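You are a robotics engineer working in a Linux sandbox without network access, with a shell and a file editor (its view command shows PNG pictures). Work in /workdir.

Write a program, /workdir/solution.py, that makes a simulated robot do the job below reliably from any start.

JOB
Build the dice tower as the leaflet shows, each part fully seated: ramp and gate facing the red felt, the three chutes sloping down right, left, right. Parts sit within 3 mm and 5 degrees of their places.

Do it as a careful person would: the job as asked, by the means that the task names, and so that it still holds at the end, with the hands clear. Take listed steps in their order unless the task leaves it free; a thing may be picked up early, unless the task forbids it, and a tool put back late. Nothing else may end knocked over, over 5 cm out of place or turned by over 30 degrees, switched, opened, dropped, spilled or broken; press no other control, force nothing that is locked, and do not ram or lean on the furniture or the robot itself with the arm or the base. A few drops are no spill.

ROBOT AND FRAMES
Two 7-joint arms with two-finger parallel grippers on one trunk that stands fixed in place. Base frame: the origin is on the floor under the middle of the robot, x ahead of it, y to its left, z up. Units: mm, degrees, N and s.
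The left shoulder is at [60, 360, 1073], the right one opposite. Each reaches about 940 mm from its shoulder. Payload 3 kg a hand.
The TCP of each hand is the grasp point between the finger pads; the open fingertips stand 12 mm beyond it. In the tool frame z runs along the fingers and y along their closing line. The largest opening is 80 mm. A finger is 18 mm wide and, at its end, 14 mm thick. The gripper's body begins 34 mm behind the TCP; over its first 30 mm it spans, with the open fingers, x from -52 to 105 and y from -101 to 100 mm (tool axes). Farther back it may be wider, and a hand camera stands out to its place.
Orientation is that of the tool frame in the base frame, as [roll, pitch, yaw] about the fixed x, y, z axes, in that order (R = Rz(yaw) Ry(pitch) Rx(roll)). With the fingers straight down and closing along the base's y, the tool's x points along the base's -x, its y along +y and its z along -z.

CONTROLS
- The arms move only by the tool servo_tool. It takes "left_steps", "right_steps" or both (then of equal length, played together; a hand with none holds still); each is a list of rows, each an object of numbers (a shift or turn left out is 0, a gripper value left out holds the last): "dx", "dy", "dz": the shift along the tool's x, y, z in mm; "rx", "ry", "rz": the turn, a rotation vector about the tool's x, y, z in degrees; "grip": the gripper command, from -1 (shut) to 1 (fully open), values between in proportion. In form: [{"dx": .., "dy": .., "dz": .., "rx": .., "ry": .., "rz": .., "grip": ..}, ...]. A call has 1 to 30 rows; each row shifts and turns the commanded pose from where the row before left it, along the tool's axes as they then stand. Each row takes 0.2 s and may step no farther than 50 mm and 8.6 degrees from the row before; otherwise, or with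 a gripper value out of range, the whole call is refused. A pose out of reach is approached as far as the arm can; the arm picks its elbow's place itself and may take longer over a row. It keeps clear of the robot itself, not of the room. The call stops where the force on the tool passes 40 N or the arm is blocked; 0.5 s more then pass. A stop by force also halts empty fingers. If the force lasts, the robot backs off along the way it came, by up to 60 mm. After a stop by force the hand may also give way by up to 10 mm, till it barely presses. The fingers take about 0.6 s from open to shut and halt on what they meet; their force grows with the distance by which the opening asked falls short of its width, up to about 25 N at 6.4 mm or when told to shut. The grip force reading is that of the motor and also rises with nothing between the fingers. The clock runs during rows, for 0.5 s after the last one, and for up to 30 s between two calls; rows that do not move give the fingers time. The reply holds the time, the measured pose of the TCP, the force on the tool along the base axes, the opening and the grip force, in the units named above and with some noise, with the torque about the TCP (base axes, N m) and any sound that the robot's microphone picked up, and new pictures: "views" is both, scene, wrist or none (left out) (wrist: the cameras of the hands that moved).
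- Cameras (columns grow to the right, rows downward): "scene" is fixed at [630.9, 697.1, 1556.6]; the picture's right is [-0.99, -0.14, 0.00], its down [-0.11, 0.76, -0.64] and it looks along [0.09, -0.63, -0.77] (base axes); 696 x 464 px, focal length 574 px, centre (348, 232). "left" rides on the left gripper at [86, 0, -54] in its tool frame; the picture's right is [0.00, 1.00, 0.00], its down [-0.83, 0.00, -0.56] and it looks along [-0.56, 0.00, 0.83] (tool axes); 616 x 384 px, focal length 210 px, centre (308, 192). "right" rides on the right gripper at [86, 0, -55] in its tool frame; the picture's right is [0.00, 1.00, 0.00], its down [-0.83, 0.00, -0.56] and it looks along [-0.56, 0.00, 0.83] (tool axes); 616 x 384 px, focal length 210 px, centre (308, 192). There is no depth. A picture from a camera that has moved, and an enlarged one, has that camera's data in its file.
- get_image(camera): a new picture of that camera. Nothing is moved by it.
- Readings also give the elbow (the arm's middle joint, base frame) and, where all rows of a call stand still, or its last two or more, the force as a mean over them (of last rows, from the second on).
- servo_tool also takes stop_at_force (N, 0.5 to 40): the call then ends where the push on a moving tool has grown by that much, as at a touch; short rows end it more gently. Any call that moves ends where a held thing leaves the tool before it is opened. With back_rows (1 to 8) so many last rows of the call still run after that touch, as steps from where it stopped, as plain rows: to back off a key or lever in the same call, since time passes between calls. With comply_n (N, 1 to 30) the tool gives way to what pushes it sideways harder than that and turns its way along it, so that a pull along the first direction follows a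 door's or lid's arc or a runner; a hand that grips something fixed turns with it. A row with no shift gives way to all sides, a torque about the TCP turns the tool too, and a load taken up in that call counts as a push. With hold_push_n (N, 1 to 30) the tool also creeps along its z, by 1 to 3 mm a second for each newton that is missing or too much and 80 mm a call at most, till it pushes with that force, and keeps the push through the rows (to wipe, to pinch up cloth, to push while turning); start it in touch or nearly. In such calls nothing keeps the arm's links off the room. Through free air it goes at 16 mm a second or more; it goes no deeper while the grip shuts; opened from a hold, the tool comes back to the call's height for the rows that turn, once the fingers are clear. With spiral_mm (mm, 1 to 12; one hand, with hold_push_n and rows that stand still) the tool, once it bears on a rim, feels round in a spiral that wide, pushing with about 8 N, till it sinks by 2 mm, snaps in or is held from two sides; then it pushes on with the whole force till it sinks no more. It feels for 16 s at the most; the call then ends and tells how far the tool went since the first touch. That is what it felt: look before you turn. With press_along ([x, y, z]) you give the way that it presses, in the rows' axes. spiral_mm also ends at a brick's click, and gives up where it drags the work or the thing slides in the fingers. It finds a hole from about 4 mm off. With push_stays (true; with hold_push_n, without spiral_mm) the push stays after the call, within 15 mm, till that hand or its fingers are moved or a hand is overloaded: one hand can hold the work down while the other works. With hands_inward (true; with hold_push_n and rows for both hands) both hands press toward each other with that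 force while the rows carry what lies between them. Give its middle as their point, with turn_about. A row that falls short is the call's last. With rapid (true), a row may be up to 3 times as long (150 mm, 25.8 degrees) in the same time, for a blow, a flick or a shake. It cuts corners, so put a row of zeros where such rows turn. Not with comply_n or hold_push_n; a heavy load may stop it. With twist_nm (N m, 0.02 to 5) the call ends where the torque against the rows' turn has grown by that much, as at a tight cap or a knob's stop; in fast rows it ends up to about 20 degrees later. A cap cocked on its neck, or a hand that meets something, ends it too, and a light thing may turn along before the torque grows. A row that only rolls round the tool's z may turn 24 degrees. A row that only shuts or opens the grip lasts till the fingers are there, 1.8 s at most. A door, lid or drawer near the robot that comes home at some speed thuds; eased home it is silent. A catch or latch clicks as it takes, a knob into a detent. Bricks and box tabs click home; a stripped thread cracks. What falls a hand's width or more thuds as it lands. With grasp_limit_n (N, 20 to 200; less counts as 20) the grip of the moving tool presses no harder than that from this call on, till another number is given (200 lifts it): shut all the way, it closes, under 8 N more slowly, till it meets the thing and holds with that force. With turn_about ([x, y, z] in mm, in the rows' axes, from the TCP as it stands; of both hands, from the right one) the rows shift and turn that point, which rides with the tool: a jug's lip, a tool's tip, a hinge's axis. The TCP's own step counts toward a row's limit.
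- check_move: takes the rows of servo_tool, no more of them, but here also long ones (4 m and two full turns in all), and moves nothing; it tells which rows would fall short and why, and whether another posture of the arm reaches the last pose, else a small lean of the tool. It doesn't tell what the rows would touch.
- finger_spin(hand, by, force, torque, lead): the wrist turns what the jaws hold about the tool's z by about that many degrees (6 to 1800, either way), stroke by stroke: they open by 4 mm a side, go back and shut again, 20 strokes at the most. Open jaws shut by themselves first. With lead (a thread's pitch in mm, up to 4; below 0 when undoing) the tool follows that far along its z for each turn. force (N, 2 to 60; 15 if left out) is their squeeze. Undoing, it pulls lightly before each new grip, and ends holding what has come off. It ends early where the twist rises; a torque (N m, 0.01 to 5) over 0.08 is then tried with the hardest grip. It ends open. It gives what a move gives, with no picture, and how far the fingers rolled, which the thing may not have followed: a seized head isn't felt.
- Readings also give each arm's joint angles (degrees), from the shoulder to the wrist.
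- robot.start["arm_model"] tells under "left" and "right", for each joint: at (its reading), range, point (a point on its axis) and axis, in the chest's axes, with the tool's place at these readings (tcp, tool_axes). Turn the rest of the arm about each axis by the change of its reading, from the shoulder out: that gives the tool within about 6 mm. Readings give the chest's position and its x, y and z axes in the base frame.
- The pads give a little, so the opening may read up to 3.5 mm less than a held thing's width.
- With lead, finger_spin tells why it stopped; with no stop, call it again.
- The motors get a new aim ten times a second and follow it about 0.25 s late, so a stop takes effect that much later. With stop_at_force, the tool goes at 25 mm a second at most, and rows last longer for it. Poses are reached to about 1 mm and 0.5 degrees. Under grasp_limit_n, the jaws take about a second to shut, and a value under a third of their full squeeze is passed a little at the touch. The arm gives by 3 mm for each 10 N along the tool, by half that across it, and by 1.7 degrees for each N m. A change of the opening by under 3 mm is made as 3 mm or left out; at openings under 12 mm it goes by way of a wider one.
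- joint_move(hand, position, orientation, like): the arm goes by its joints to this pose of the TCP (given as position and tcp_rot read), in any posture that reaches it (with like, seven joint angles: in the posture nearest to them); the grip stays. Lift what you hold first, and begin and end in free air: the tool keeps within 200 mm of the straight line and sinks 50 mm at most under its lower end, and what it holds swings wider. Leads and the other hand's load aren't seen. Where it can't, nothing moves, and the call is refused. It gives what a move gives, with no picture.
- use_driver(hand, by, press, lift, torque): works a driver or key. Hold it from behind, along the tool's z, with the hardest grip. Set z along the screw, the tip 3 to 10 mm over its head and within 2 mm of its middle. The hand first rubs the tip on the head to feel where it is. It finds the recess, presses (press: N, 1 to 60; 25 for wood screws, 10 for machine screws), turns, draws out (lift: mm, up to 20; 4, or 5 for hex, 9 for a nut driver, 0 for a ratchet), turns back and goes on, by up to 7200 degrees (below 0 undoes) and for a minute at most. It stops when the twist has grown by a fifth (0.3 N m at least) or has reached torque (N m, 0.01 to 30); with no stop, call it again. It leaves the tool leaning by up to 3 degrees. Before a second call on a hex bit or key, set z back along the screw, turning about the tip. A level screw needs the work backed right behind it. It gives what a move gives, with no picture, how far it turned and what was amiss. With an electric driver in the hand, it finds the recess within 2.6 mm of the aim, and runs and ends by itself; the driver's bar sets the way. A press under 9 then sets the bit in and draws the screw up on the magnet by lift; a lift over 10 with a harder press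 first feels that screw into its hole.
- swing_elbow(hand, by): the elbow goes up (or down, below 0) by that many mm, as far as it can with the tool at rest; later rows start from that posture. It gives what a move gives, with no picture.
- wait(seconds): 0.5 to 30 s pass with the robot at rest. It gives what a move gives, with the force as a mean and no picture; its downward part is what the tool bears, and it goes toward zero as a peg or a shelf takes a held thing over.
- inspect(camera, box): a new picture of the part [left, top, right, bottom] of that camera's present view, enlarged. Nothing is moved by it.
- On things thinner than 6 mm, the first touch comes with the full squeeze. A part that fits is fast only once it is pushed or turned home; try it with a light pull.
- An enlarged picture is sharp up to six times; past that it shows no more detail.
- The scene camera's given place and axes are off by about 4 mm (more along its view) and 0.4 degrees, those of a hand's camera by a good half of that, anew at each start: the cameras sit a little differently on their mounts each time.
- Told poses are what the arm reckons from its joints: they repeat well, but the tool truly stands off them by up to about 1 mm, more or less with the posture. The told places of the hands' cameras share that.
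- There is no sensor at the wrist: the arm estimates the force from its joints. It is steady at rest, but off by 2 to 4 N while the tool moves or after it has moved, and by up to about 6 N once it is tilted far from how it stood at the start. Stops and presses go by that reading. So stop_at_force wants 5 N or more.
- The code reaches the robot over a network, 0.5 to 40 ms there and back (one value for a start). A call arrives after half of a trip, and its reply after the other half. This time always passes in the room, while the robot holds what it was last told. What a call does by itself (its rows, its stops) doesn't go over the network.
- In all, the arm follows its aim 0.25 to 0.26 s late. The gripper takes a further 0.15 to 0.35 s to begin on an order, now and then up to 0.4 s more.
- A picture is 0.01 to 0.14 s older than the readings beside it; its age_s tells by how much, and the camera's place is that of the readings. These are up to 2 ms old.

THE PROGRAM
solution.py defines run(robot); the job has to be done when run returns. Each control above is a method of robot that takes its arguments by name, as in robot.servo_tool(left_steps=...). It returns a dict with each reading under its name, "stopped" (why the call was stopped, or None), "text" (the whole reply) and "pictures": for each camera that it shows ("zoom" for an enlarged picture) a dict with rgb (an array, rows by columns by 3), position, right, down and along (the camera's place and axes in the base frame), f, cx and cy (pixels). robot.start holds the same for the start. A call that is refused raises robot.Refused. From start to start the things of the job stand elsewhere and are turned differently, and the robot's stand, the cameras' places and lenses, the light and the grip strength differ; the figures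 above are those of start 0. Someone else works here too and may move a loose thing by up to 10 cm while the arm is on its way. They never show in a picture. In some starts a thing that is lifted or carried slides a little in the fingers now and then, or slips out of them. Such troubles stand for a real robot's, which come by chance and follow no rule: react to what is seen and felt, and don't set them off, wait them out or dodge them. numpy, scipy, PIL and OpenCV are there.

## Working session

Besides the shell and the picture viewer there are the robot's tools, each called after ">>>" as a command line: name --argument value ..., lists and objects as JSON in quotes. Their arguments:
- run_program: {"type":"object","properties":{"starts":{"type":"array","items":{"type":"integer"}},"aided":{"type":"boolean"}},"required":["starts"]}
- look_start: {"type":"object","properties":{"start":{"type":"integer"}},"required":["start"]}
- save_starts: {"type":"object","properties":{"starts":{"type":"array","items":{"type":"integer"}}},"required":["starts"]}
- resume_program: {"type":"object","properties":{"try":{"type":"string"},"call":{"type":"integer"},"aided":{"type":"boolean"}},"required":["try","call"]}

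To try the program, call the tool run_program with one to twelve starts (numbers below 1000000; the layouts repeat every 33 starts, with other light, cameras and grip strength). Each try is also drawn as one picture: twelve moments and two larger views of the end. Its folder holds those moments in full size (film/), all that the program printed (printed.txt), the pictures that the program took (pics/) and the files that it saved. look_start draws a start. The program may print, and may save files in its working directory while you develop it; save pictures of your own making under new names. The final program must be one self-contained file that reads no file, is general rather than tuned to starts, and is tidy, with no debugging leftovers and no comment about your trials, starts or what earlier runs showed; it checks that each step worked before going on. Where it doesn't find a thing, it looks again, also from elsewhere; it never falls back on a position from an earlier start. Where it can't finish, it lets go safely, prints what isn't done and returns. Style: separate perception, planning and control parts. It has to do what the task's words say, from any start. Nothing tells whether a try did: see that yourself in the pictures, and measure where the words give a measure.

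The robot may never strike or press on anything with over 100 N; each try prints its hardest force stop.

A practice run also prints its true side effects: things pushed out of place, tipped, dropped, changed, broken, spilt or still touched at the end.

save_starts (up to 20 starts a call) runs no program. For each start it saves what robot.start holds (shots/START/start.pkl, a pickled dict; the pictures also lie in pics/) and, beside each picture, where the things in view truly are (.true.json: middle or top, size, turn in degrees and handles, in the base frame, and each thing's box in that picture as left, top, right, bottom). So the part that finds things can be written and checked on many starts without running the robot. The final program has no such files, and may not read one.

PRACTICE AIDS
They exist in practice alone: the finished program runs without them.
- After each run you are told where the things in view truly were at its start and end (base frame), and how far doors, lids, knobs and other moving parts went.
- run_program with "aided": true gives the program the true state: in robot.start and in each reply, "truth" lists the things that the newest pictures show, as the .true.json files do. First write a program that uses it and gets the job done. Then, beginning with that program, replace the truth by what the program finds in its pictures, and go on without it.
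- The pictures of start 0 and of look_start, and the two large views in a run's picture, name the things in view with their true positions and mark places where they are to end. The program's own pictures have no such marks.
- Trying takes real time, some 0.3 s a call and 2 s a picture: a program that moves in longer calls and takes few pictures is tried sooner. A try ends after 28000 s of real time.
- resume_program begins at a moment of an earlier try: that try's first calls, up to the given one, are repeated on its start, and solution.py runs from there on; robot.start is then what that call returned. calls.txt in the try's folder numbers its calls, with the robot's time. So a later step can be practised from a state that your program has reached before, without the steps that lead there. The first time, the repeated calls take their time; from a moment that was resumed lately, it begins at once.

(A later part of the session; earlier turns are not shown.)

>>> run_program --starts '[190,223,188,170,171,172,173,174,175,176,177,178]'

```text
start 190: the program ran to its end; ended at 578 s after 350 calls; force stops 0; side effects: none; picture: runs/035_start190/film.png
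truly, at the start (base frame, mm): dice tower base middle [762.0, 80.0, 760.0], turned -90.0 degrees; dice ramp middle [594.0, 262.0, 763.0], turned 75.0 degrees; gatehouse middle [835.0, -182.0, 777.0], turned 70.0 degrees; dice chute middle [752.0, 201.0, 761.0], turned 80.0 degrees; tower storey middle [772.0, 290.0, 767.0], turned 6.0 degrees; dice chute middle [733.0, -120.0, 761.0], turned -177.0 degrees; tower storey middle [887.0, 318.0, 767.0], turned -36.0 degrees; dice chute middle [607.0, -56.0, 761.0], turned -24.0 degrees; tower crown middle [765.0, -35.0, 762.0], turned -85.0 degrees; dice fence middle [577.0, 66.0, 748.0], turned -126.0 degrees; dice tower work board middle [765.0, 80.0, 744.0], turned -90.0 degrees
truly, at the end (base frame, mm): dice tower base middle [762.0, 80.0, 760.0], turned -90.0 degrees; dice ramp middle [810.0, 80.0, 770.0], turned -90.0 degrees; gatehouse middle [810.0, 80.0, 782.0], turned -90.0 degrees; dice chute middle [810.0, 80.0, 865.0], turned 90.0 degrees; tower storey middle [810.0, 80.0, 841.0], turned -90.0 degrees; dice chute middle [809.0, 80.0, 913.0], turned -90.0 degrees; tower storey middle [809.0, 80.0, 889.0], turned 0.0 degrees; dice chute middle [810.0, 80.0, 817.0], turned -90.0 degrees; tower crown middle [809.0, 80.0, 932.0], turned -90.0 degrees; dice fence middle [690.0, 80.0, 768.0], turned -90.0 degrees
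Looking again: the fence is not where it should be

start 223: the program ran to its end; ended at 519 s after 310 calls; force stops 0; side effects: none; picture: runs/035_start223/film.png
truly, at the start (base frame, mm): dice tower base middle [762.0, 80.0, 760.0], turned -90.0 degrees; dice ramp middle [594.0, 262.0, 763.0], turned 75.0 degrees; gatehouse middle [835.0, -182.0, 777.0], turned 70.0 degrees; dice chute middle [752.0, 201.0, 761.0], turned 80.0 degrees; tower storey middle [772.0, 290.0, 767.0], turned 6.0 degrees; dice chute middle [733.0, -120.0, 761.0], turned -177.0 degrees; tower storey middle [887.0, 318.0, 767.0], turned -36.0 degrees; dice chute middle [607.0, -56.0, 761.0], turned -24.0 degrees; tower crown middle [765.0, -35.0, 762.0], turned -85.0 degrees; dice fence middle [577.0, 66.0, 748.0], turned -126.0 degrees; dice tower work board middle [765.0, 80.0, 744.0], turned -90.0 degrees
truly, at the end (base frame, mm): dice tower base middle [762.0, 80.0, 760.0], turned -90.0 degrees; dice ramp middle [810.0, 80.0, 770.0], turned -90.0 degrees; gatehouse middle [810.0, 80.0, 782.0], turned -90.0 degrees; dice chute middle [809.0, 80.0, 865.0], turned 90.0 degrees; tower storey middle [809.0, 80.0, 841.0], turned -90.0 degrees; dice chute middle [809.0, 79.0, 913.0], turned -90.0 degrees; tower storey middle [809.0, 80.0, 889.0], turned 0.0 degrees; dice chute middle [810.0, 80.0, 817.0], turned -90.0 degrees; tower crown middle [808.0, 79.0, 932.0], turned -90.0 degrees; dice fence middle [690.0, 79.0, 768.0], turned 90.0 degrees

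start 188: the program ran to its end; ended at 467 s after 290 calls; force stops 0; side effects: none; picture: runs/035_start188/film.png
truly, at the start (base frame, mm): dice tower base middle [726.0, 66.0, 760.0], turned -89.0 degrees; dice ramp middle [614.0, 225.0, 765.0], turned 176.0 degrees; gatehouse middle [719.0, -105.0, 777.0], turned -98.0 degrees; dice chute middle [726.0, 176.0, 761.0], turned -94.0 degrees; tower storey middle [723.0, 253.0, 767.0], turned -173.0 degrees; dice chute middle [704.0, -204.0, 761.0], turned 3.0 degrees; tower storey middle [825.0, 306.0, 767.0], turned 39.0 degrees; dice chute middle [618.0, -78.0, 761.0], turned 27.0 degrees; tower crown middle [822.0, -160.0, 762.0], turned 101.0 degrees; dice fence middle [544.0, 100.0, 749.0], turned 55.0 degrees; dice tower work board middle [728.0, 66.0, 744.0], turned -89.0 degrees
truly, at the end (base frame, mm): dice tower base middle [726.0, 67.0, 760.0], turned -89.0 degrees; dice ramp middle [773.0, 67.0, 770.0], turned -89.0 degrees; gatehouse middle [773.0, 67.0, 782.0], turned -89.0 degrees; dice chute middle [772.0, 66.0, 913.0], turned -89.0 degrees; tower storey middle [772.0, 66.0, 889.0], turned 91.0 degrees; dice chute middle [772.0, 67.0, 865.0], turned 91.0 degrees; tower storey middle [772.0, 67.0, 841.0], turned 1.0 degrees; dice chute middle [773.0, 67.0, 817.0], turned -89.0 degrees; tower crown middle [772.0, 67.0, 932.0], turned 92.0 degrees; dice fence middle [653.0, 65.0, 768.0], turned -89.0 degrees

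start 170: the program ran to its end; ended at 678 s after 410 calls; force stops 0; side effects: none; picture: runs/035_start170/film.png
truly, at the start (base frame, mm): dice tower base middle [716.0, 58.0, 760.0], turned -84.0 degrees; dice ramp middle [624.0, 143.0, 765.0], turned 71.0 degrees; gatehouse middle [827.0, -46.0, 777.0], turned -90.0 degrees; dice chute middle [707.0, 168.0, 761.0], turned -89.0 degrees; tower storey middle [585.0, 249.0, 767.0], turned 171.0 degrees; dice chute middle [675.0, -206.0, 761.0], turned 56.0 degrees; tower storey middle [750.0, 301.0, 767.0], turned 111.0 degrees; dice chute middle [562.0, -22.0, 760.0], turned -6.0 degrees; tower crown middle [730.0, -104.0, 762.0], turned 152.0 degrees; dice fence middle [827.0, 312.0, 763.0], turned 141.0 degrees; dice tower work board middle [718.0, 58.0, 744.0], turned -84.0 degrees
truly, at the end (base frame, mm): dice tower base middle [716.0, 58.0, 760.0], turned -84.0 degrees; dice ramp middle [763.0, 63.0, 770.0], turned -84.0 degrees; gatehouse middle [763.0, 62.0, 782.0], turned -84.0 degrees; dice chute middle [763.0, 63.0, 817.0], turned -84.0 degrees; tower storey middle [763.0, 63.0, 841.0], turned 6.0 degrees; dice chute middle [762.0, 62.0, 913.0], turned -84.0 degrees; tower storey middle [762.0, 62.0, 889.0], turned 6.0 degrees; dice chute middle [762.0, 62.0, 865.0], turned 96.0 degrees; tower crown middle [762.0, 62.0, 932.0], turned 96.0 degrees; dice fence middle [644.0, 51.0, 768.0], turned -84.0 degrees
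Looking again: a part slipped out of the fingers
Looking again: a part slipped out of the fingers
Looking again: a part slipped out of the fingers

start 171: the program ran to its end; ended at 444 s after 281 calls; force stops 0; side effects: none; picture: runs/035_start171/film.png
truly, at the start (base frame, mm): dice tower base middle [708.0, 75.0, 760.0], turned -90.0 degrees; dice ramp middle [589.0, 283.0, 765.0], turned 137.0 degrees; gatehouse middle [809.0, -40.0, 777.0], turned -96.0 degrees; dice chute middle [670.0, 200.0, 761.0], turned -50.0 degrees; tower storey middle [674.0, 364.0, 764.0], turned -73.0 degrees; dice chute middle [703.0, -102.0, 761.0], turned -118.0 degrees; tower storey middle [791.0, 304.0, 767.0], turned 59.0 degrees; dice chute middle [613.0, -41.0, 761.0], turned 6.0 degrees; tower crown middle [826.0, -158.0, 762.0], turned -30.0 degrees; dice fence middle [562.0, 121.0, 763.0], turned -142.0 degrees; dice tower work board middle [711.0, 75.0, 744.0], turned -90.0 degrees
truly, at the end (base frame, mm): dice tower base middle [709.0, 75.0, 760.0], turned -90.0 degrees; dice ramp middle [756.0, 75.0, 770.0], turned -90.0 degrees; gatehouse middle [756.0, 75.0, 782.0], turned -90.0 degrees; dice chute middle [755.0, 74.0, 913.0], turned -90.0 degrees; tower storey middle [756.0, 74.0, 889.0], turned -180.0 degrees; dice chute middle [756.0, 74.0, 865.0], turned 90.0 degrees; tower storey middle [756.0, 74.0, 841.0], turned 90.0 degrees; dice chute middle [756.0, 75.0, 817.0], turned -90.0 degrees; tower crown middle [755.0, 74.0, 932.0], turned 0.0 degrees; dice fence middle [636.0, 74.0, 768.0], turned 90.0 degrees

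start 172: the program ran to its end; ended at 413 s after 270 calls; force stops 0; side effects: none; picture: runs/035_start172/film.png
truly, at the start (base frame, mm): dice tower base middle [715.0, 61.0, 760.0], turned -86.0 degrees; dice ramp middle [551.0, 195.0, 765.0], turned -168.0 degrees; gatehouse middle [824.0, -46.0, 777.0], turned -92.0 degrees; dice chute middle [709.0, 170.0, 761.0], turned -91.0 degrees; tower storey middle [807.0, 178.0, 767.0], turned -79.0 degrees; dice chute middle [715.0, -186.0, 761.0], turned 22.0 degrees; tower storey middle [629.0, 171.0, 767.0], turned -8.0 degrees; dice chute middle [624.0, -127.0, 761.0], turned -37.0 degrees; tower crown middle [726.0, -54.0, 762.0], turned -81.0 degrees; dice fence middle [592.0, 326.0, 763.0], turned 52.0 degrees; dice tower work board middle [717.0, 61.0, 744.0], turned -86.0 degrees
truly, at the end (base frame, mm): dice tower base middle [715.0, 61.0, 760.0], turned -85.0 degrees; dice ramp middle [763.0, 65.0, 770.0], turned -85.0 degrees; gatehouse middle [762.0, 64.0, 782.0], turned -85.0 degrees; dice chute middle [762.0, 64.0, 817.0], turned -85.0 degrees; tower storey middle [762.0, 64.0, 841.0], turned -85.0 degrees; dice chute middle [762.0, 64.0, 913.0], turned -85.0 degrees; tower storey middle [762.0, 64.0, 889.0], turned -175.0 degrees; dice chute middle [762.0, 64.0, 865.0], turned 95.0 degrees; tower crown middle [761.0, 64.0, 932.0], turned -175.0 degrees; dice fence middle [643.0, 55.0, 768.0], turned 95.0 degrees

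start 173: the program ran to its end; ended at 490 s after 305 calls; force stops 0; side effects: none; picture: runs/035_start173/film.png
truly, at the start (base frame, mm): dice tower base middle [711.0, 82.0, 760.0], turned -93.0 degrees; dice ramp middle [575.0, 212.0, 765.0], turned 18.0 degrees; gatehouse middle [805.0, -39.0, 777.0], turned -99.0 degrees; dice chute middle [703.0, 206.0, 761.0], turned 112.0 degrees; tower storey middle [759.0, 325.0, 767.0], turned 80.0 degrees; dice chute middle [725.0, -132.0, 761.0], turned -129.0 degrees; tower storey middle [615.0, 372.0, 765.0], turned 88.0 degrees; dice chute middle [568.0, -92.0, 761.0], turned 50.0 degrees; tower crown middle [707.0, -33.0, 762.0], turned -88.0 degrees; dice fence middle [814.0, 327.0, 763.0], turned 79.0 degrees; dice tower work board middle [713.0, 81.0, 744.0], turned -93.0 degrees
truly, at the end (base frame, mm): dice tower base middle [710.0, 81.0, 760.0], turned -93.0 degrees; dice ramp middle [757.0, 78.0, 770.0], turned -93.0 degrees; gatehouse middle [758.0, 79.0, 782.0], turned -93.0 degrees; dice chute middle [758.0, 79.0, 865.0], turned 87.0 degrees; tower storey middle [758.0, 79.0, 841.0], turned 87.0 degrees; dice chute middle [757.0, 78.0, 913.0], turned -93.0 degrees; tower storey middle [757.0, 79.0, 889.0], turned 87.0 degrees; dice chute middle [758.0, 79.0, 817.0], turned -93.0 degrees; tower crown middle [757.0, 78.0, 932.0], turned 177.0 degrees; dice fence middle [638.0, 85.0, 768.0], turned 87.0 degrees
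Looking again: the chute has been moved

start 174: the program ran to its end; ended at 487 s after 313 calls; force stops 0; side effects: none; picture: runs/035_start174/film.png
truly, at the start (base frame, mm): dice tower base middle [710.0, 94.0, 760.0], turned -89.0 degrees; dice ramp middle [621.0, 234.0, 765.0], turned 178.0 degrees; gatehouse middle [846.0, -119.0, 777.0], turned 118.0 degrees; dice chute middle [711.0, 204.0, 761.0], turned -94.0 degrees; tower storey middle [809.0, 205.0, 767.0], turned -82.0 degrees; dice chute middle [745.0, -179.0, 761.0], turned 27.0 degrees; tower storey middle [766.0, 320.0, 767.0], turned 20.0 degrees; dice chute middle [549.0, -52.0, 760.0], turned 21.0 degrees; tower crown middle [690.0, -3.0, 762.0], turned 2.0 degrees; dice fence middle [560.0, 232.0, 763.0], turned -76.0 degrees; dice tower work board middle [712.0, 94.0, 744.0], turned -89.0 degrees
truly, at the end (base frame, mm): dice tower base middle [711.0, 94.0, 760.0], turned -89.0 degrees; dice ramp middle [758.0, 94.0, 770.0], turned -89.0 degrees; gatehouse middle [758.0, 94.0, 782.0], turned -89.0 degrees; dice chute middle [758.0, 94.0, 817.0], turned -89.0 degrees; tower storey middle [758.0, 94.0, 841.0], turned 1.0 degrees; dice chute middle [758.0, 95.0, 913.0], turned -89.0 degrees; tower storey middle [758.0, 94.0, 889.0], turned 1.0 degrees; dice chute middle [758.0, 94.0, 865.0], turned 91.0 degrees; tower crown middle [758.0, 95.0, 932.0], turned 1.0 degrees; dice fence middle [638.0, 93.0, 768.0], turned -89.0 degrees

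start 175: the program ran to its end; ended at 395 s after 260 calls; force stops 0; side effects: none; picture: runs/035_start175/film.png
truly, at the start (base frame, mm): dice tower base middle [701.0, 59.0, 760.0], turned -88.0 degrees; dice ramp middle [552.0, 193.0, 765.0], turned 172.0 degrees; gatehouse middle [713.0, -37.0, 777.0], turned -141.0 degrees; dice chute middle [699.0, 169.0, 761.0], turned -93.0 degrees; tower storey middle [797.0, 173.0, 767.0], turned -81.0 degrees; dice chute middle [695.0, -194.0, 761.0], turned 106.0 degrees; tower storey middle [661.0, 254.0, 767.0], turned -139.0 degrees; dice chute middle [573.0, -142.0, 761.0], turned -113.0 degrees; tower crown middle [835.0, -144.0, 762.0], turned 164.0 degrees; dice fence middle [544.0, 274.0, 763.0], turned -67.0 degrees; dice tower work board middle [704.0, 59.0, 744.0], turned -88.0 degrees
truly, at the end (base frame, mm): dice tower base middle [702.0, 59.0, 760.0], turned -88.0 degrees; dice ramp middle [749.0, 60.0, 770.0], turned -88.0 degrees; gatehouse middle [749.0, 60.0, 782.0], turned -88.0 degrees; dice chute middle [749.0, 60.0, 913.0], turned -88.0 degrees; tower storey middle [749.0, 60.0, 889.0], turned -88.0 degrees; dice chute middle [749.0, 60.0, 865.0], turned 92.0 degrees; tower storey middle [749.0, 60.0, 841.0], turned 92.0 degrees; dice chute middle [749.0, 60.0, 817.0], turned -88.0 degrees; tower crown middle [749.0, 61.0, 932.0], turned -178.0 degrees; dice fence middle [629.0, 56.0, 768.0], turned -88.0 degrees

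start 176: the program ran to its end; ended at 615 s after 360 calls; force stops 0; side effects: none; picture: runs/035_start176/film.png
truly, at the start (base frame, mm): dice tower base middle [747.0, 111.0, 760.0], turned -91.0 degrees; dice ramp middle [604.0, 267.0, 765.0], turned -165.0 degrees; gatehouse middle [846.0, -6.0, 777.0], turned -97.0 degrees; dice chute middle [738.0, 219.0, 761.0], turned 66.0 degrees; tower storey middle [849.0, 219.0, 767.0], turned -84.0 degrees; dice chute middle [715.0, -78.0, 761.0], turned -32.0 degrees; tower storey middle [704.0, 403.0, 764.0], turned -49.0 degrees; dice chute middle [615.0, 22.0, 761.0], turned 31.0 degrees; tower crown middle [818.0, -127.0, 762.0], turned 87.0 degrees; dice fence middle [839.0, 360.0, 763.0], turned 81.0 degrees; dice tower work board middle [750.0, 111.0, 744.0], turned -91.0 degrees
truly, at the end (base frame, mm): dice tower base middle [747.0, 111.0, 760.0], turned -91.0 degrees; dice ramp middle [795.0, 111.0, 770.0], turned -90.0 degrees; gatehouse middle [795.0, 111.0, 782.0], turned -91.0 degrees; dice chute middle [794.0, 110.0, 817.0], turned -91.0 degrees; tower storey middle [795.0, 110.0, 889.0], turned -91.0 degrees; dice chute middle [794.0, 110.0, 913.0], turned -91.0 degrees; tower storey middle [794.0, 110.0, 841.0], turned 179.0 degrees; dice chute middle [794.0, 110.0, 865.0], turned 89.0 degrees; tower crown middle [794.0, 110.0, 932.0], turned -1.0 degrees; dice fence middle [674.0, 112.0, 768.0], turned 89.0 degrees
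Looking again: a part slipped out of the fingers
Looking again: the gatehouse has been moved
Looking again: a part slipped out of the fingers

start 177: the program ran to its end; ended at 452 s after 287 calls; force stops 0; side effects: none; picture: runs/035_start177/film.png
truly, at the start (base frame, mm): dice tower base middle [719.0, 66.0, 760.0], turned -86.0 degrees; dice ramp middle [584.0, 200.0, 765.0], turned 169.0 degrees; gatehouse middle [879.0, -122.0, 777.0], turned 93.0 degrees; dice chute middle [696.0, 154.0, 761.0], turned 3.0 degrees; tower storey middle [732.0, 289.0, 767.0], turned 103.0 degrees; dice chute middle [748.0, -161.0, 761.0], turned -48.0 degrees; tower storey middle [829.0, 303.0, 767.0], turned 26.0 degrees; dice chute middle [648.0, -125.0, 761.0], turned -14.0 degrees; tower crown middle [729.0, -48.0, 762.0], turned -81.0 degrees; dice fence middle [575.0, 323.0, 763.0], turned -73.0 degrees; dice tower work board middle [722.0, 67.0, 744.0], turned -86.0 degrees
truly, at the end (base frame, mm): dice tower base middle [719.0, 66.0, 760.0], turned -86.0 degrees; dice ramp middle [766.0, 70.0, 770.0], turned -87.0 degrees; gatehouse middle [766.0, 69.0, 782.0], turned -86.0 degrees; dice chute middle [766.0, 69.0, 817.0], turned -86.0 degrees; tower storey middle [765.0, 69.0, 889.0], turned -86.0 degrees; dice chute middle [765.0, 69.0, 913.0], turned -86.0 degrees; tower storey middle [765.0, 69.0, 841.0], turned 3.0 degrees; dice chute middle [766.0, 69.0, 865.0], turned 93.0 degrees; tower crown middle [765.0, 69.0, 932.0], turned -176.0 degrees; dice fence middle [646.0, 62.0, 768.0], turned -87.0 degrees

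start 178: the program ran to its end; ended at 431 s after 268 calls; force stops 0; side effects: none; picture: runs/035_start178/film.png
truly, at the start (base frame, mm): dice tower base middle [702.0, 66.0, 760.0], turned -92.0 degrees; dice ramp middle [570.0, 185.0, 765.0], turned -101.0 degrees; gatehouse middle [765.0, -169.0, 777.0], turned 19.0 degrees; dice chute middle [690.0, 161.0, 761.0], turned -94.0 degrees; tower storey middle [806.0, 173.0, 767.0], turned -85.0 degrees; dice chute middle [667.0, -179.0, 761.0], turned 144.0 degrees; tower storey middle [825.0, 275.0, 767.0], turned -10.0 degrees; dice chute middle [604.0, -46.0, 761.0], turned 4.0 degrees; tower crown middle [698.0, -22.0, 762.0], turned 6.0 degrees; dice fence middle [701.0, 313.0, 763.0], turned -61.0 degrees; dice tower work board middle [705.0, 66.0, 744.0], turned -92.0 degrees
truly, at the end (base frame, mm): dice tower base middle [702.0, 66.0, 760.0], turned -91.0 degrees; dice ramp middle [750.0, 65.0, 770.0], turned -91.0 degrees; gatehouse middle [750.0, 65.0, 782.0], turned -92.0 degrees; dice chute middle [750.0, 64.0, 817.0], turned -92.0 degrees; tower storey middle [750.0, 64.0, 841.0], turned -92.0 degrees; dice chute middle [750.0, 63.0, 913.0], turned -92.0 degrees; tower storey middle [750.0, 63.0, 889.0], turned -92.0 degrees; dice chute middle [750.0, 64.0, 865.0], turned 88.0 degrees; tower crown middle [749.0, 63.0, 932.0], turned -92.0 degrees; dice fence middle [630.0, 68.0, 768.0], turned -91.0 degrees
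```

```bash
cd /workdir/tmp; cat ok.py | head -30; ls ../runs/035_start190; cat ../runs/035_start190/printed.txt; cp ../solution.py clean_035.py; rm -rf ../src_035; cp -r ../src ../src_035
```

```text
import sys,re,numpy as np
# paste-free check is not possible: truth is only in the tool reply; this summarises the logs
for r in sys.argv[1:]:
    L=open(f'/workdir/runs/{r}/log.txt').read().split('\n')
    seats=[np.array(re.search(r'\] \[(.*?)\]',l).group(1).split(),float) for l in L if l.startswith('  seat')]
    placed=[np.array(re.search(r'\[(.*?)\]',l).group(1).split(),float) for l in L if l.startswith('  placed')]
    ps=[float(l.split()[1]) for l in L if l.startswith('  placed')]
    hand=[float(l.split()[2]) for l in L if l.startswith('  in hand')]
    tw=[float(l.split()[1]) for l in L if l.startswith('  tower')]
    part=[float(l.split()[1]) for l in L if l.startswith('  part')]
    print(r,'retries',sum(s[2]>1.5 for s in seats),'maxoff %.1f'%max([np.hypot(*p[:2]) for p in placed]+[0]),'min placed %.2f hand %.2f tower %.2f part %.2f'%(min(ps+[1]),min(hand+[1]),min(tw+[1]),min(part+[1])),'chk',sum('check_move' in l for l in L),'ref',sum('REFUSED' in l for l in L),'aside',sum(' aside ' in l for l in L),L[-2])
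calls.txt
film
film.png
pics
printed.txt
solution.py
Looking again: the fence is not where it should be
```

View /workdir/runs/035_start190/film.png

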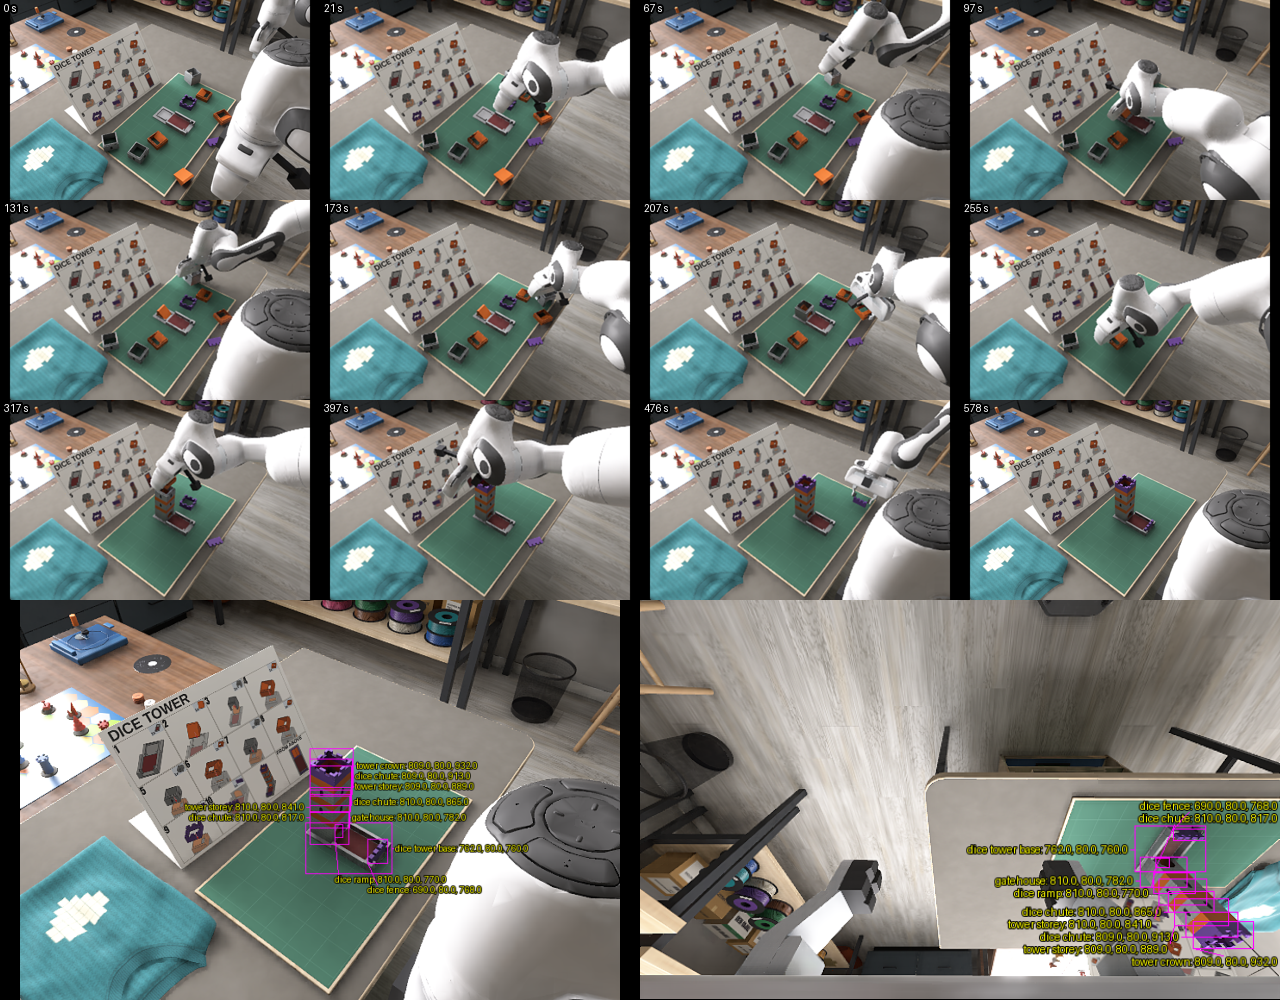

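```bash
cd /workdir/tmp; cat > meas.py <<'E'
import numpy as np, sys
# per line: start; base x y yaw; then x y z yaw of ramp, gatehouse, chutes (any order), storeys, crown, fence
Z={770:0,782:0,817:0,865:180,913:0,841:None,889:None,932:None}
for line in sys.stdin:
    if not line.strip(): continue
    name,base,*parts=[p.split() for p in line.split(';')]
    bx,by,yaw=map(float,base); d=np.array([-np.sin(np.radians(yaw)),np.cos(np.radians(yaw))]); off=[];ang=[];zs=[]
    for p in parts:
        x,y,z,t=map(float,p); zs.append(int(z)); fence=z==768
        off.append(np.hypot(*(np.array([x-bx,y-by])-d*(-72.95 if fence else 47.4))))
        per=180 if fence else 90 if Z[z] is None else 360
        ang.append(abs((t-yaw-(0 if fence else Z[z] or 0)+per/2)%per-per/2))
    print(name[0],'all levels' if sorted(zs)==sorted([*Z,768]) else 'LEVELS?','worst %.1f mm %.0f deg'%(max(off),max(ang)))
E
python meas.py <<'E'
190;762 80 -90;810 80 770 -90;810 80 782 -90;810 80 865 90;810 80 841 -90;809 80 913 -90;809 80 889 0;810 80 817 -90;809 80 932 -90;690 80 768 -90
223;762 80 -90;810 80 770 -90;810 80 782 -90;809 80 865 90;809 80 841 -90;809 79 913 -90;809 80 889 0;810 80 817 -90;808 79 932 -90;690 79 768 90
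188;726 67 -89;773 67 770 -89;773 67 782 -89;772 66 913 -89;772 66 889 91;772 67 865 91;772 67 841 1;773 67 817 -89;772 67 932 92;653 65 768 -89
170;716 58 -84;763 63 770 -84;763 62 782 -84;763 63 817 -84;763 63 841 6;762 62 913 -84;762 62 889 6;762 62 865 96;762 62 932 96;644 51 768 -84
171;709 75 -90;756 75 770 -90;756 75 782 -90;755 74 913 -90;756 74 889 -180;756 74 865 90;756 74 841 90;756 75 817 -90;755 74 932 0;636 74 768 90
172;715 61 -85;763 65 770 -85;762 64 782 -85;762 64 817 -85;762 64 841 -85;762 64 913 -85;762 64 889 -175;762 64 865 95;761 64 932 -175;643 55 768 95
173;710 81 -93;757 78 770 -93;758 79 782 -93;758 79 865 87;758 79 841 87;757 78 913 -93;757 79 889 87;758 79 817 -93;757 78 932 177;638 85 768 87
174;711 94 -89;758 94 770 -89;758 94 782 -89;758 94 817 -89;758 94 841 1;758 95 913 -89;758 94 889 1;758 94 865 91;758 95 932 1;638 93 768 -89
175;702 59 -88;749 60 770 -88;749 60 782 -88;749 60 913 -88;749 60 889 -88;749 60 865 92;749 60 841 92;749 60 817 -88;749 61 932 -178;629 56 768 -88
176;747 111 -91;795 111 770 -90;795 111 782 -91;794 110 817 -91;795 110 889 -91;794 110 913 -91;794 110 841 179;794 110 865 89;794 110 932 -1;674 112 768 89
177;719 66 -86;766 70 770 -87;766 69 782 -86;766 69 817 -86;765 69 889 -86;765 69 913 -86;765 69 841 3;766 69 865 93;765 69 932 -176;646 62 768 -87
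178;702 66 -91;750 65 770 -91;750 65 782 -92;750 64 817 -92;750 64 841 -92;750 63 913 -92;750 63 889 -92;750 64 865 88;749 63 932 -92;630 68 768 -91
E
```

```text
190 all levels worst 1.0 mm 0 deg
223 all levels worst 1.7 mm 0 deg
188 all levels worst 2.3 mm 1 deg
170 all levels worst 1.5 mm 0 deg
171 all levels worst 1.7 mm 0 deg
172 all levels worst 1.7 mm 0 deg
173 all levels worst 0.9 mm 0 deg
174 all levels worst 0.9 mm 0 deg
175 all levels worst 0.8 mm 0 deg
176 all levels worst 1.0 mm 1 deg
177 all levels worst 1.3 mm 1 deg
178 all levels worst 2.3 mm 1 deg
```

>>> run_program --starts '[179,180,181,182,183,184,185,186,187,189,196,199]'

```text
start 179: the program ran to its end; ended at 508 s after 313 calls; force stops 0; side effects: none; picture: runs/036_start179/film.png
truly, at the start (base frame, mm): dice tower base middle [712.0, 80.0, 760.0], turned -90.0 degrees; dice ramp middle [569.0, 137.0, 765.0], turned -20.0 degrees; gatehouse middle [812.0, -148.0, 777.0], turned -141.0 degrees; dice chute middle [715.0, 190.0, 761.0], turned -95.0 degrees; tower storey middle [813.0, 190.0, 767.0], turned -83.0 degrees; dice chute middle [684.0, -196.0, 761.0], turned -67.0 degrees; tower storey middle [799.0, 333.0, 767.0], turned -73.0 degrees; dice chute middle [562.0, -34.0, 761.0], turned 165.0 degrees; tower crown middle [732.0, -14.0, 762.0], turned 83.0 degrees; dice fence middle [693.0, 286.0, 763.0], turned -54.0 degrees; dice tower work board middle [715.0, 80.0, 744.0], turned -90.0 degrees
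truly, at the end (base frame, mm): dice tower base middle [713.0, 80.0, 760.0], turned -90.0 degrees; dice ramp middle [760.0, 80.0, 770.0], turned -90.0 degrees; gatehouse middle [760.0, 80.0, 782.0], turned -90.0 degrees; dice chute middle [760.0, 80.0, 913.0], turned -90.0 degrees; tower storey middle [761.0, 80.0, 889.0], turned 0.0 degrees; dice chute middle [760.0, 81.0, 865.0], turned 90.0 degrees; tower storey middle [760.0, 81.0, 841.0], turned 90.0 degrees; dice chute middle [760.0, 80.0, 817.0], turned -90.0 degrees; tower crown middle [760.0, 80.0, 932.0], turned 0.0 degrees; dice fence middle [640.0, 80.0, 768.0], turned -90.0 degrees
Looking again: a part slipped out of the fingers

start 180: the program ran to its end; ended at 432 s after 267 calls; force stops 0; side effects: none; picture: runs/036_start180/film.png
truly, at the start (base frame, mm): dice tower base middle [715.0, 56.0, 760.0], turned -85.0 degrees; dice ramp middle [629.0, 169.0, 765.0], turned 43.0 degrees; gatehouse middle [681.0, -178.0, 777.0], turned 67.0 degrees; dice chute middle [708.0, 143.0, 761.0], turned -92.0 degrees; tower storey middle [561.0, 53.0, 767.0], turned 144.0 degrees; dice chute middle [799.0, -147.0, 761.0], turned -173.0 degrees; tower storey middle [555.0, 284.0, 767.0], turned 54.0 degrees; dice chute middle [559.0, -68.0, 760.0], turned 142.0 degrees; tower crown middle [712.0, -78.0, 762.0], turned 148.0 degrees; dice fence middle [839.0, 287.0, 763.0], turned 147.0 degrees; dice tower work board middle [718.0, 56.0, 744.0], turned -85.0 degrees
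truly, at the end (base frame, mm): dice tower base middle [715.0, 56.0, 760.0], turned -85.0 degrees; dice ramp middle [762.0, 60.0, 770.0], turned -85.0 degrees; gatehouse middle [762.0, 60.0, 782.0], turned -85.0 degrees; dice chute middle [762.0, 60.0, 817.0], turned -85.0 degrees; tower storey middle [762.0, 60.0, 841.0], turned 4.0 degrees; dice chute middle [762.0, 60.0, 913.0], turned -86.0 degrees; tower storey middle [762.0, 60.0, 889.0], turned -86.0 degrees; dice chute middle [762.0, 60.0, 865.0], turned 94.0 degrees; tower crown middle [762.0, 60.0, 932.0], turned 4.0 degrees; dice fence middle [642.0, 50.0, 768.0], turned -85.0 degrees

start 181: the program ran to its end; ended at 444 s after 283 calls; force stops 0; side effects: none; picture: runs/036_start181/film.png
truly, at the start (base frame, mm): dice tower base middle [723.0, 85.0, 760.0], turned -92.0 degrees; dice ramp middle [616.0, 262.0, 765.0], turned 152.0 degrees; gatehouse middle [823.0, -158.0, 777.0], turned -174.0 degrees; dice chute middle [737.0, 215.0, 761.0], turned 173.0 degrees; tower storey middle [609.0, 352.0, 767.0], turned -151.0 degrees; dice chute middle [718.0, -125.0, 761.0], turned -88.0 degrees; tower storey middle [577.0, 99.0, 767.0], turned 53.0 degrees; dice chute middle [581.0, -83.0, 761.0], turned -126.0 degrees; tower crown middle [730.0, -215.0, 759.0], turned 131.0 degrees; dice fence middle [809.0, 343.0, 763.0], turned 52.0 degrees; dice tower work board middle [725.0, 85.0, 744.0], turned -92.0 degrees
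truly, at the end (base frame, mm): dice tower base middle [723.0, 85.0, 760.0], turned -92.0 degrees; dice ramp middle [770.0, 84.0, 770.0], turned -92.0 degrees; gatehouse middle [770.0, 83.0, 782.0], turned -92.0 degrees; dice chute middle [769.0, 83.0, 865.0], turned 88.0 degrees; tower storey middle [769.0, 83.0, 841.0], turned -2.0 degrees; dice chute middle [770.0, 83.0, 913.0], turned -92.0 degrees; tower storey middle [769.0, 83.0, 889.0], turned -92.0 degrees; dice chute middle [770.0, 83.0, 817.0], turned -92.0 degrees; tower crown middle [770.0, 83.0, 932.0], turned -92.0 degrees; dice fence middle [650.0, 87.0, 768.0], turned 88.0 degrees

start 182: the program ran to its end; ended at 394 s after 257 calls; force stops 0; side effects: none; picture: runs/036_start182/film.png
truly, at the start (base frame, mm): dice tower base middle [718.0, 62.0, 760.0], turned -91.0 degrees; dice ramp middle [577.0, 269.0, 765.0], turned -85.0 degrees; gatehouse middle [669.0, -50.0, 777.0], turned 70.0 degrees; dice chute middle [727.0, 223.0, 761.0], turned -108.0 degrees; tower storey middle [820.0, 170.0, 767.0], turned -84.0 degrees; dice chute middle [733.0, -150.0, 761.0], turned -8.0 degrees; tower storey middle [728.0, 311.0, 767.0], turned -6.0 degrees; dice chute middle [571.0, -13.0, 761.0], turned 25.0 degrees; tower crown middle [848.0, -150.0, 762.0], turned -8.0 degrees; dice fence middle [584.0, 58.0, 763.0], turned -29.0 degrees; dice tower work board middle [721.0, 62.0, 744.0], turned -91.0 degrees
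truly, at the end (base frame, mm): dice tower base middle [718.0, 62.0, 760.0], turned -91.0 degrees; dice ramp middle [765.0, 61.0, 770.0], turned -91.0 degrees; gatehouse middle [766.0, 61.0, 782.0], turned -90.0 degrees; dice chute middle [765.0, 61.0, 865.0], turned 90.0 degrees; tower storey middle [766.0, 61.0, 841.0], turned 0.0 degrees; dice chute middle [765.0, 61.0, 913.0], turned -90.0 degrees; tower storey middle [765.0, 61.0, 889.0], turned -90.0 degrees; dice chute middle [766.0, 61.0, 817.0], turned -90.0 degrees; tower crown middle [765.0, 61.0, 932.0], turned 0.0 degrees; dice fence middle [646.0, 63.0, 768.0], turned -91.0 degrees

start 183: the program ran to its end; ended at 442 s after 278 calls; force stops 0; side effects: none; picture: runs/036_start183/film.png
truly, at the start (base frame, mm): dice tower base middle [712.0, 80.0, 760.0], turned -90.0 degrees; dice ramp middle [546.0, 182.0, 763.0], turned 55.0 degrees; gatehouse middle [813.0, -35.0, 777.0], turned -96.0 degrees; dice chute middle [715.0, 190.0, 761.0], turned -95.0 degrees; tower storey middle [813.0, 190.0, 767.0], turned -83.0 degrees; dice chute middle [721.0, -212.0, 758.0], turned -179.0 degrees; tower storey middle [589.0, 316.0, 767.0], turned -100.0 degrees; dice chute middle [584.0, -85.0, 761.0], turned 163.0 degrees; tower crown middle [699.0, -129.0, 762.0], turned -84.0 degrees; dice fence middle [757.0, 313.0, 763.0], turned -20.0 degrees; dice tower work board middle [715.0, 80.0, 744.0], turned -90.0 degrees
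truly, at the end (base frame, mm): dice tower base middle [713.0, 80.0, 760.0], turned -90.0 degrees; dice ramp middle [760.0, 80.0, 770.0], turned -90.0 degrees; gatehouse middle [760.0, 80.0, 782.0], turned -90.0 degrees; dice chute middle [761.0, 80.0, 865.0], turned 90.0 degrees; tower storey middle [761.0, 80.0, 841.0], turned 0.0 degrees; dice chute middle [761.0, 80.0, 913.0], turned -90.0 degrees; tower storey middle [761.0, 80.0, 889.0], turned 90.0 degrees; dice chute middle [760.0, 80.0, 817.0], turned -90.0 degrees; tower crown middle [761.0, 80.0, 932.0], turned 180.0 degrees; dice fence middle [640.0, 80.0, 768.0], turned -90.0 degrees

start 184: the program ran to its end; ended at 436 s after 267 calls; force stops 0; side effects: none; picture: runs/036_start184/film.png
truly, at the start (base frame, mm): dice tower base middle [732.0, 71.0, 760.0], turned -89.0 degrees; dice ramp middle [572.0, 174.0, 765.0], turned -96.0 degrees; gatehouse middle [835.0, -42.0, 777.0], turned -95.0 degrees; dice chute middle [737.0, 226.0, 761.0], turned -26.0 degrees; tower storey middle [597.0, 318.0, 767.0], turned 97.0 degrees; dice chute middle [744.0, -76.0, 761.0], turned 174.0 degrees; tower storey middle [577.0, 51.0, 767.0], turned 116.0 degrees; dice chute middle [601.0, -40.0, 761.0], turned -76.0 degrees; tower crown middle [828.0, -183.0, 762.0], turned -3.0 degrees; dice fence middle [809.0, 301.0, 763.0], turned -20.0 degrees; dice tower work board middle [734.0, 71.0, 744.0], turned -89.0 degrees
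truly, at the end (base frame, mm): dice tower base middle [732.0, 71.0, 760.0], turned -89.0 degrees; dice ramp middle [779.0, 72.0, 770.0], turned -89.0 degrees; gatehouse middle [779.0, 72.0, 782.0], turned -89.0 degrees; dice chute middle [779.0, 72.0, 817.0], turned -89.0 degrees; tower storey middle [778.0, 72.0, 841.0], turned -89.0 degrees; dice chute middle [778.0, 71.0, 913.0], turned -89.0 degrees; tower storey middle [778.0, 71.0, 889.0], turned 1.0 degrees; dice chute middle [778.0, 72.0, 865.0], turned 91.0 degrees; tower crown middle [778.0, 71.0, 932.0], turned -89.0 degrees; dice fence middle [659.0, 69.0, 768.0], turned 92.0 degrees

start 185: the program ran to its end; ended at 459 s after 299 calls; force stops 0; side effects: none; picture: runs/036_start185/film.png
truly, at the start (base frame, mm): dice tower base middle [723.0, 71.0, 760.0], turned -90.0 degrees; dice ramp middle [594.0, 119.0, 765.0], turned -152.0 degrees; gatehouse middle [813.0, -140.0, 777.0], turned 108.0 degrees; dice chute middle [718.0, 192.0, 761.0], turned -52.0 degrees; tower storey middle [841.0, 278.0, 767.0], turned -115.0 degrees; dice chute middle [671.0, -181.0, 761.0], turned 113.0 degrees; tower storey middle [570.0, 274.0, 767.0], turned -124.0 degrees; dice chute middle [564.0, -120.0, 761.0], turned 37.0 degrees; tower crown middle [731.0, -34.0, 762.0], turned 18.0 degrees; dice fence middle [832.0, 340.0, 763.0], turned 173.0 degrees; dice tower work board middle [725.0, 71.0, 744.0], turned -90.0 degrees
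truly, at the end (base frame, mm): dice tower base middle [723.0, 71.0, 760.0], turned -90.0 degrees; dice ramp middle [771.0, 71.0, 770.0], turned -90.0 degrees; gatehouse middle [770.0, 71.0, 782.0], turned -90.0 degrees; dice chute middle [770.0, 71.0, 913.0], turned -90.0 degrees; tower storey middle [770.0, 71.0, 889.0], turned -90.0 degrees; dice chute middle [770.0, 70.0, 865.0], turned 90.0 degrees; tower storey middle [770.0, 70.0, 841.0], turned 90.0 degrees; dice chute middle [770.0, 71.0, 817.0], turned -90.0 degrees; tower crown middle [770.0, 71.0, 932.0], turned -90.0 degrees; dice fence middle [650.0, 71.0, 768.0], turned 90.0 degrees

start 186: the program ran to its end; ended at 596 s after 366 calls; force stops 0; side effects: none; picture: runs/036_start186/film.png
truly, at the start (base frame, mm): dice tower base middle [721.0, 79.0, 760.0], turned -85.0 degrees; dice ramp middle [542.0, 208.0, 763.0], turned -16.0 degrees; gatehouse middle [700.0, -137.0, 777.0], turned -43.0 degrees; dice chute middle [714.0, 189.0, 761.0], turned -90.0 degrees; tower storey middle [588.0, 20.0, 767.0], turned -168.0 degrees; dice chute middle [799.0, -137.0, 761.0], turned 146.0 degrees; tower storey middle [871.0, 299.0, 766.0], turned 73.0 degrees; dice chute middle [605.0, -120.0, 761.0], turned -175.0 degrees; tower crown middle [734.0, -35.0, 762.0], turned -80.0 degrees; dice fence middle [691.0, 278.0, 763.0], turned -123.0 degrees; dice tower work board middle [724.0, 79.0, 744.0], turned -85.0 degrees
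truly, at the end (base frame, mm): dice tower base middle [722.0, 79.0, 760.0], turned -85.0 degrees; dice ramp middle [769.0, 82.0, 770.0], turned -86.0 degrees; gatehouse middle [769.0, 83.0, 782.0], turned -85.0 degrees; dice chute middle [769.0, 81.0, 913.0], turned -86.0 degrees; tower storey middle [769.0, 82.0, 841.0], turned -85.0 degrees; dice chute middle [769.0, 82.0, 865.0], turned 95.0 degrees; tower storey middle [769.0, 82.0, 889.0], turned 4.0 degrees; dice chute middle [769.0, 83.0, 817.0], turned -85.0 degrees; tower crown middle [769.0, 81.0, 932.0], turned -176.0 degrees; dice fence middle [650.0, 73.0, 768.0], turned -85.0 degrees
Looking again: the fingers didn't get hold of the gatehouse
Looking again: the second storey or the place for it doesn't show as expected

start 187: the program ran to its end; ended at 405 s after 266 calls; force stops 0; side effects: none; picture: runs/036_start187/film.png
truly, at the start (base frame, mm): dice tower base middle [712.0, 80.0, 760.0], turned -90.0 degrees; dice ramp middle [597.0, 199.0, 765.0], turned 9.0 degrees; gatehouse middle [760.0, -215.0, 774.0], turned -24.0 degrees; dice chute middle [684.0, 208.0, 761.0], turned -179.0 degrees; tower storey middle [842.0, 286.0, 767.0], turned -10.0 degrees; dice chute middle [715.0, -130.0, 761.0], turned -86.0 degrees; tower storey middle [719.0, 316.0, 767.0], turned 115.0 degrees; dice chute middle [567.0, -11.0, 761.0], turned -34.0 degrees; tower crown middle [690.0, -19.0, 762.0], turned 22.0 degrees; dice fence middle [641.0, 340.0, 763.0], turned -26.0 degrees; dice tower work board middle [715.0, 80.0, 744.0], turned -90.0 degrees
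truly, at the end (base frame, mm): dice tower base middle [713.0, 80.0, 760.0], turned -90.0 degrees; dice ramp middle [761.0, 80.0, 770.0], turned -90.0 degrees; gatehouse middle [761.0, 80.0, 782.0], turned -90.0 degrees; dice chute middle [761.0, 80.0, 817.0], turned -90.0 degrees; tower storey middle [760.0, 80.0, 889.0], turned -90.0 degrees; dice chute middle [761.0, 80.0, 913.0], turned -90.0 degrees; tower storey middle [761.0, 80.0, 841.0], turned 90.0 degrees; dice chute middle [760.0, 80.0, 865.0], turned 90.0 degrees; tower crown middle [761.0, 80.0, 932.0], turned -90.0 degrees; dice fence middle [641.0, 80.0, 768.0], turned -90.0 degrees

start 189: the program ran to its end; ended at 436 s after 275 calls; force stops 0; side effects: none; picture: runs/036_start189/film.png
truly, at the start (base frame, mm): dice tower base middle [739.0, 81.0, 760.0], turned -91.0 degrees; dice ramp middle [570.0, 166.0, 763.0], turned 49.0 degrees; gatehouse middle [839.0, -35.0, 777.0], turned -97.0 degrees; dice chute middle [719.0, 198.0, 761.0], turned -179.0 degrees; tower storey middle [642.0, 325.0, 767.0], turned 127.0 degrees; dice chute middle [739.0, -174.0, 761.0], turned -177.0 degrees; tower storey middle [848.0, 305.0, 767.0], turned 154.0 degrees; dice chute middle [607.0, -67.0, 761.0], turned -177.0 degrees; tower crown middle [729.0, -47.0, 762.0], turned -5.0 degrees; dice fence middle [735.0, 286.0, 763.0], turned 22.0 degrees; dice tower work board middle [742.0, 81.0, 744.0], turned -91.0 degrees
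truly, at the end (base frame, mm): dice tower base middle [738.0, 82.0, 760.0], turned -91.0 degrees; dice ramp middle [786.0, 81.0, 770.0], turned -91.0 degrees; gatehouse middle [786.0, 81.0, 782.0], turned -91.0 degrees; dice chute middle [786.0, 81.0, 817.0], turned -91.0 degrees; tower storey middle [785.0, 81.0, 841.0], turned -91.0 degrees; dice chute middle [785.0, 81.0, 913.0], turned -91.0 degrees; tower storey middle [785.0, 81.0, 889.0], turned 179.0 degrees; dice chute middle [785.0, 81.0, 865.0], turned 89.0 degrees; tower crown middle [785.0, 82.0, 932.0], turned -91.0 degrees; dice fence middle [666.0, 83.0, 768.0], turned 89.0 degrees

start 196: the program ran to its end; ended at 416 s after 266 calls; force stops 0; side effects: none; picture: runs/036_start196/film.png
truly, at the start (base frame, mm): dice tower base middle [609.0, 58.0, 760.0], turned 96.0 degrees; dice ramp middle [561.0, 163.0, 765.0], turned -21.0 degrees; gatehouse middle [827.0, -51.0, 777.0], turned -93.0 degrees; dice chute middle [721.0, 228.0, 761.0], turned -52.0 degrees; tower storey middle [816.0, 174.0, 767.0], turned -80.0 degrees; dice chute middle [789.0, -203.0, 761.0], turned -160.0 degrees; tower storey middle [842.0, 317.0, 767.0], turned -5.0 degrees; dice chute middle [628.0, -38.0, 761.0], turned 21.0 degrees; tower crown middle [729.0, -55.0, 762.0], turned -82.0 degrees; dice fence middle [739.0, 112.0, 763.0], turned 101.0 degrees; dice tower work board middle [724.0, 60.0, 744.0], turned -87.0 degrees
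truly, at the end (base frame, mm): dice tower base middle [608.0, 59.0, 760.0], turned 96.0 degrees; dice ramp middle [561.0, 53.0, 770.0], turned 96.0 degrees; gatehouse middle [561.0, 53.0, 782.0], turned 96.0 degrees; dice chute middle [561.0, 53.0, 913.0], turned 97.0 degrees; tower storey middle [561.0, 53.0, 841.0], turned 6.0 degrees; dice chute middle [561.0, 53.0, 865.0], turned -83.0 degrees; tower storey middle [561.0, 53.0, 889.0], turned -173.0 degrees; dice chute middle [561.0, 53.0, 817.0], turned 96.0 degrees; tower crown middle [561.0, 53.0, 932.0], turned -83.0 degrees; dice fence middle [680.0, 67.0, 768.0], turned 96.0 degrees

start 199: the program ran to its end; ended at 543 s after 330 calls; force stops 0; side effects: none; picture: runs/036_start199/film.png
truly, at the start (base frame, mm): dice tower base middle [829.0, 159.0, 760.0], turned -92.0 degrees; dice ramp middle [711.0, 367.0, 765.0], turned 159.0 degrees; gatehouse middle [767.0, -45.0, 777.0], turned 106.0 degrees; dice chute middle [812.0, 265.0, 761.0], turned 94.0 degrees; tower storey middle [693.0, 153.0, 767.0], turned -43.0 degrees; dice chute middle [869.0, -58.0, 761.0], turned 121.0 degrees; tower storey middle [797.0, 452.0, 764.0], turned -21.0 degrees; dice chute middle [681.0, 46.0, 761.0], turned -55.0 degrees; tower crown middle [777.0, 63.0, 762.0], turned -9.0 degrees; dice fence middle [670.0, 245.0, 763.0], turned -176.0 degrees
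truly, at the end (base frame, mm): dice tower base middle [829.0, 159.0, 760.0], turned -92.0 degrees; dice ramp middle [877.0, 157.0, 770.0], turned -92.0 degrees; gatehouse middle [877.0, 157.0, 782.0], turned -92.0 degrees; dice chute middle [877.0, 158.0, 865.0], turned 88.0 degrees; tower storey middle [877.0, 158.0, 889.0], turned 88.0 degrees; dice chute middle [877.0, 158.0, 913.0], turned -92.0 degrees; tower storey middle [877.0, 158.0, 841.0], turned -92.0 degrees; dice chute middle [877.0, 158.0, 817.0], turned -92.0 degrees; tower crown middle [877.0, 158.0, 932.0], turned -2.0 degrees; dice fence middle [757.0, 162.0, 768.0], turned 88.0 degrees
```

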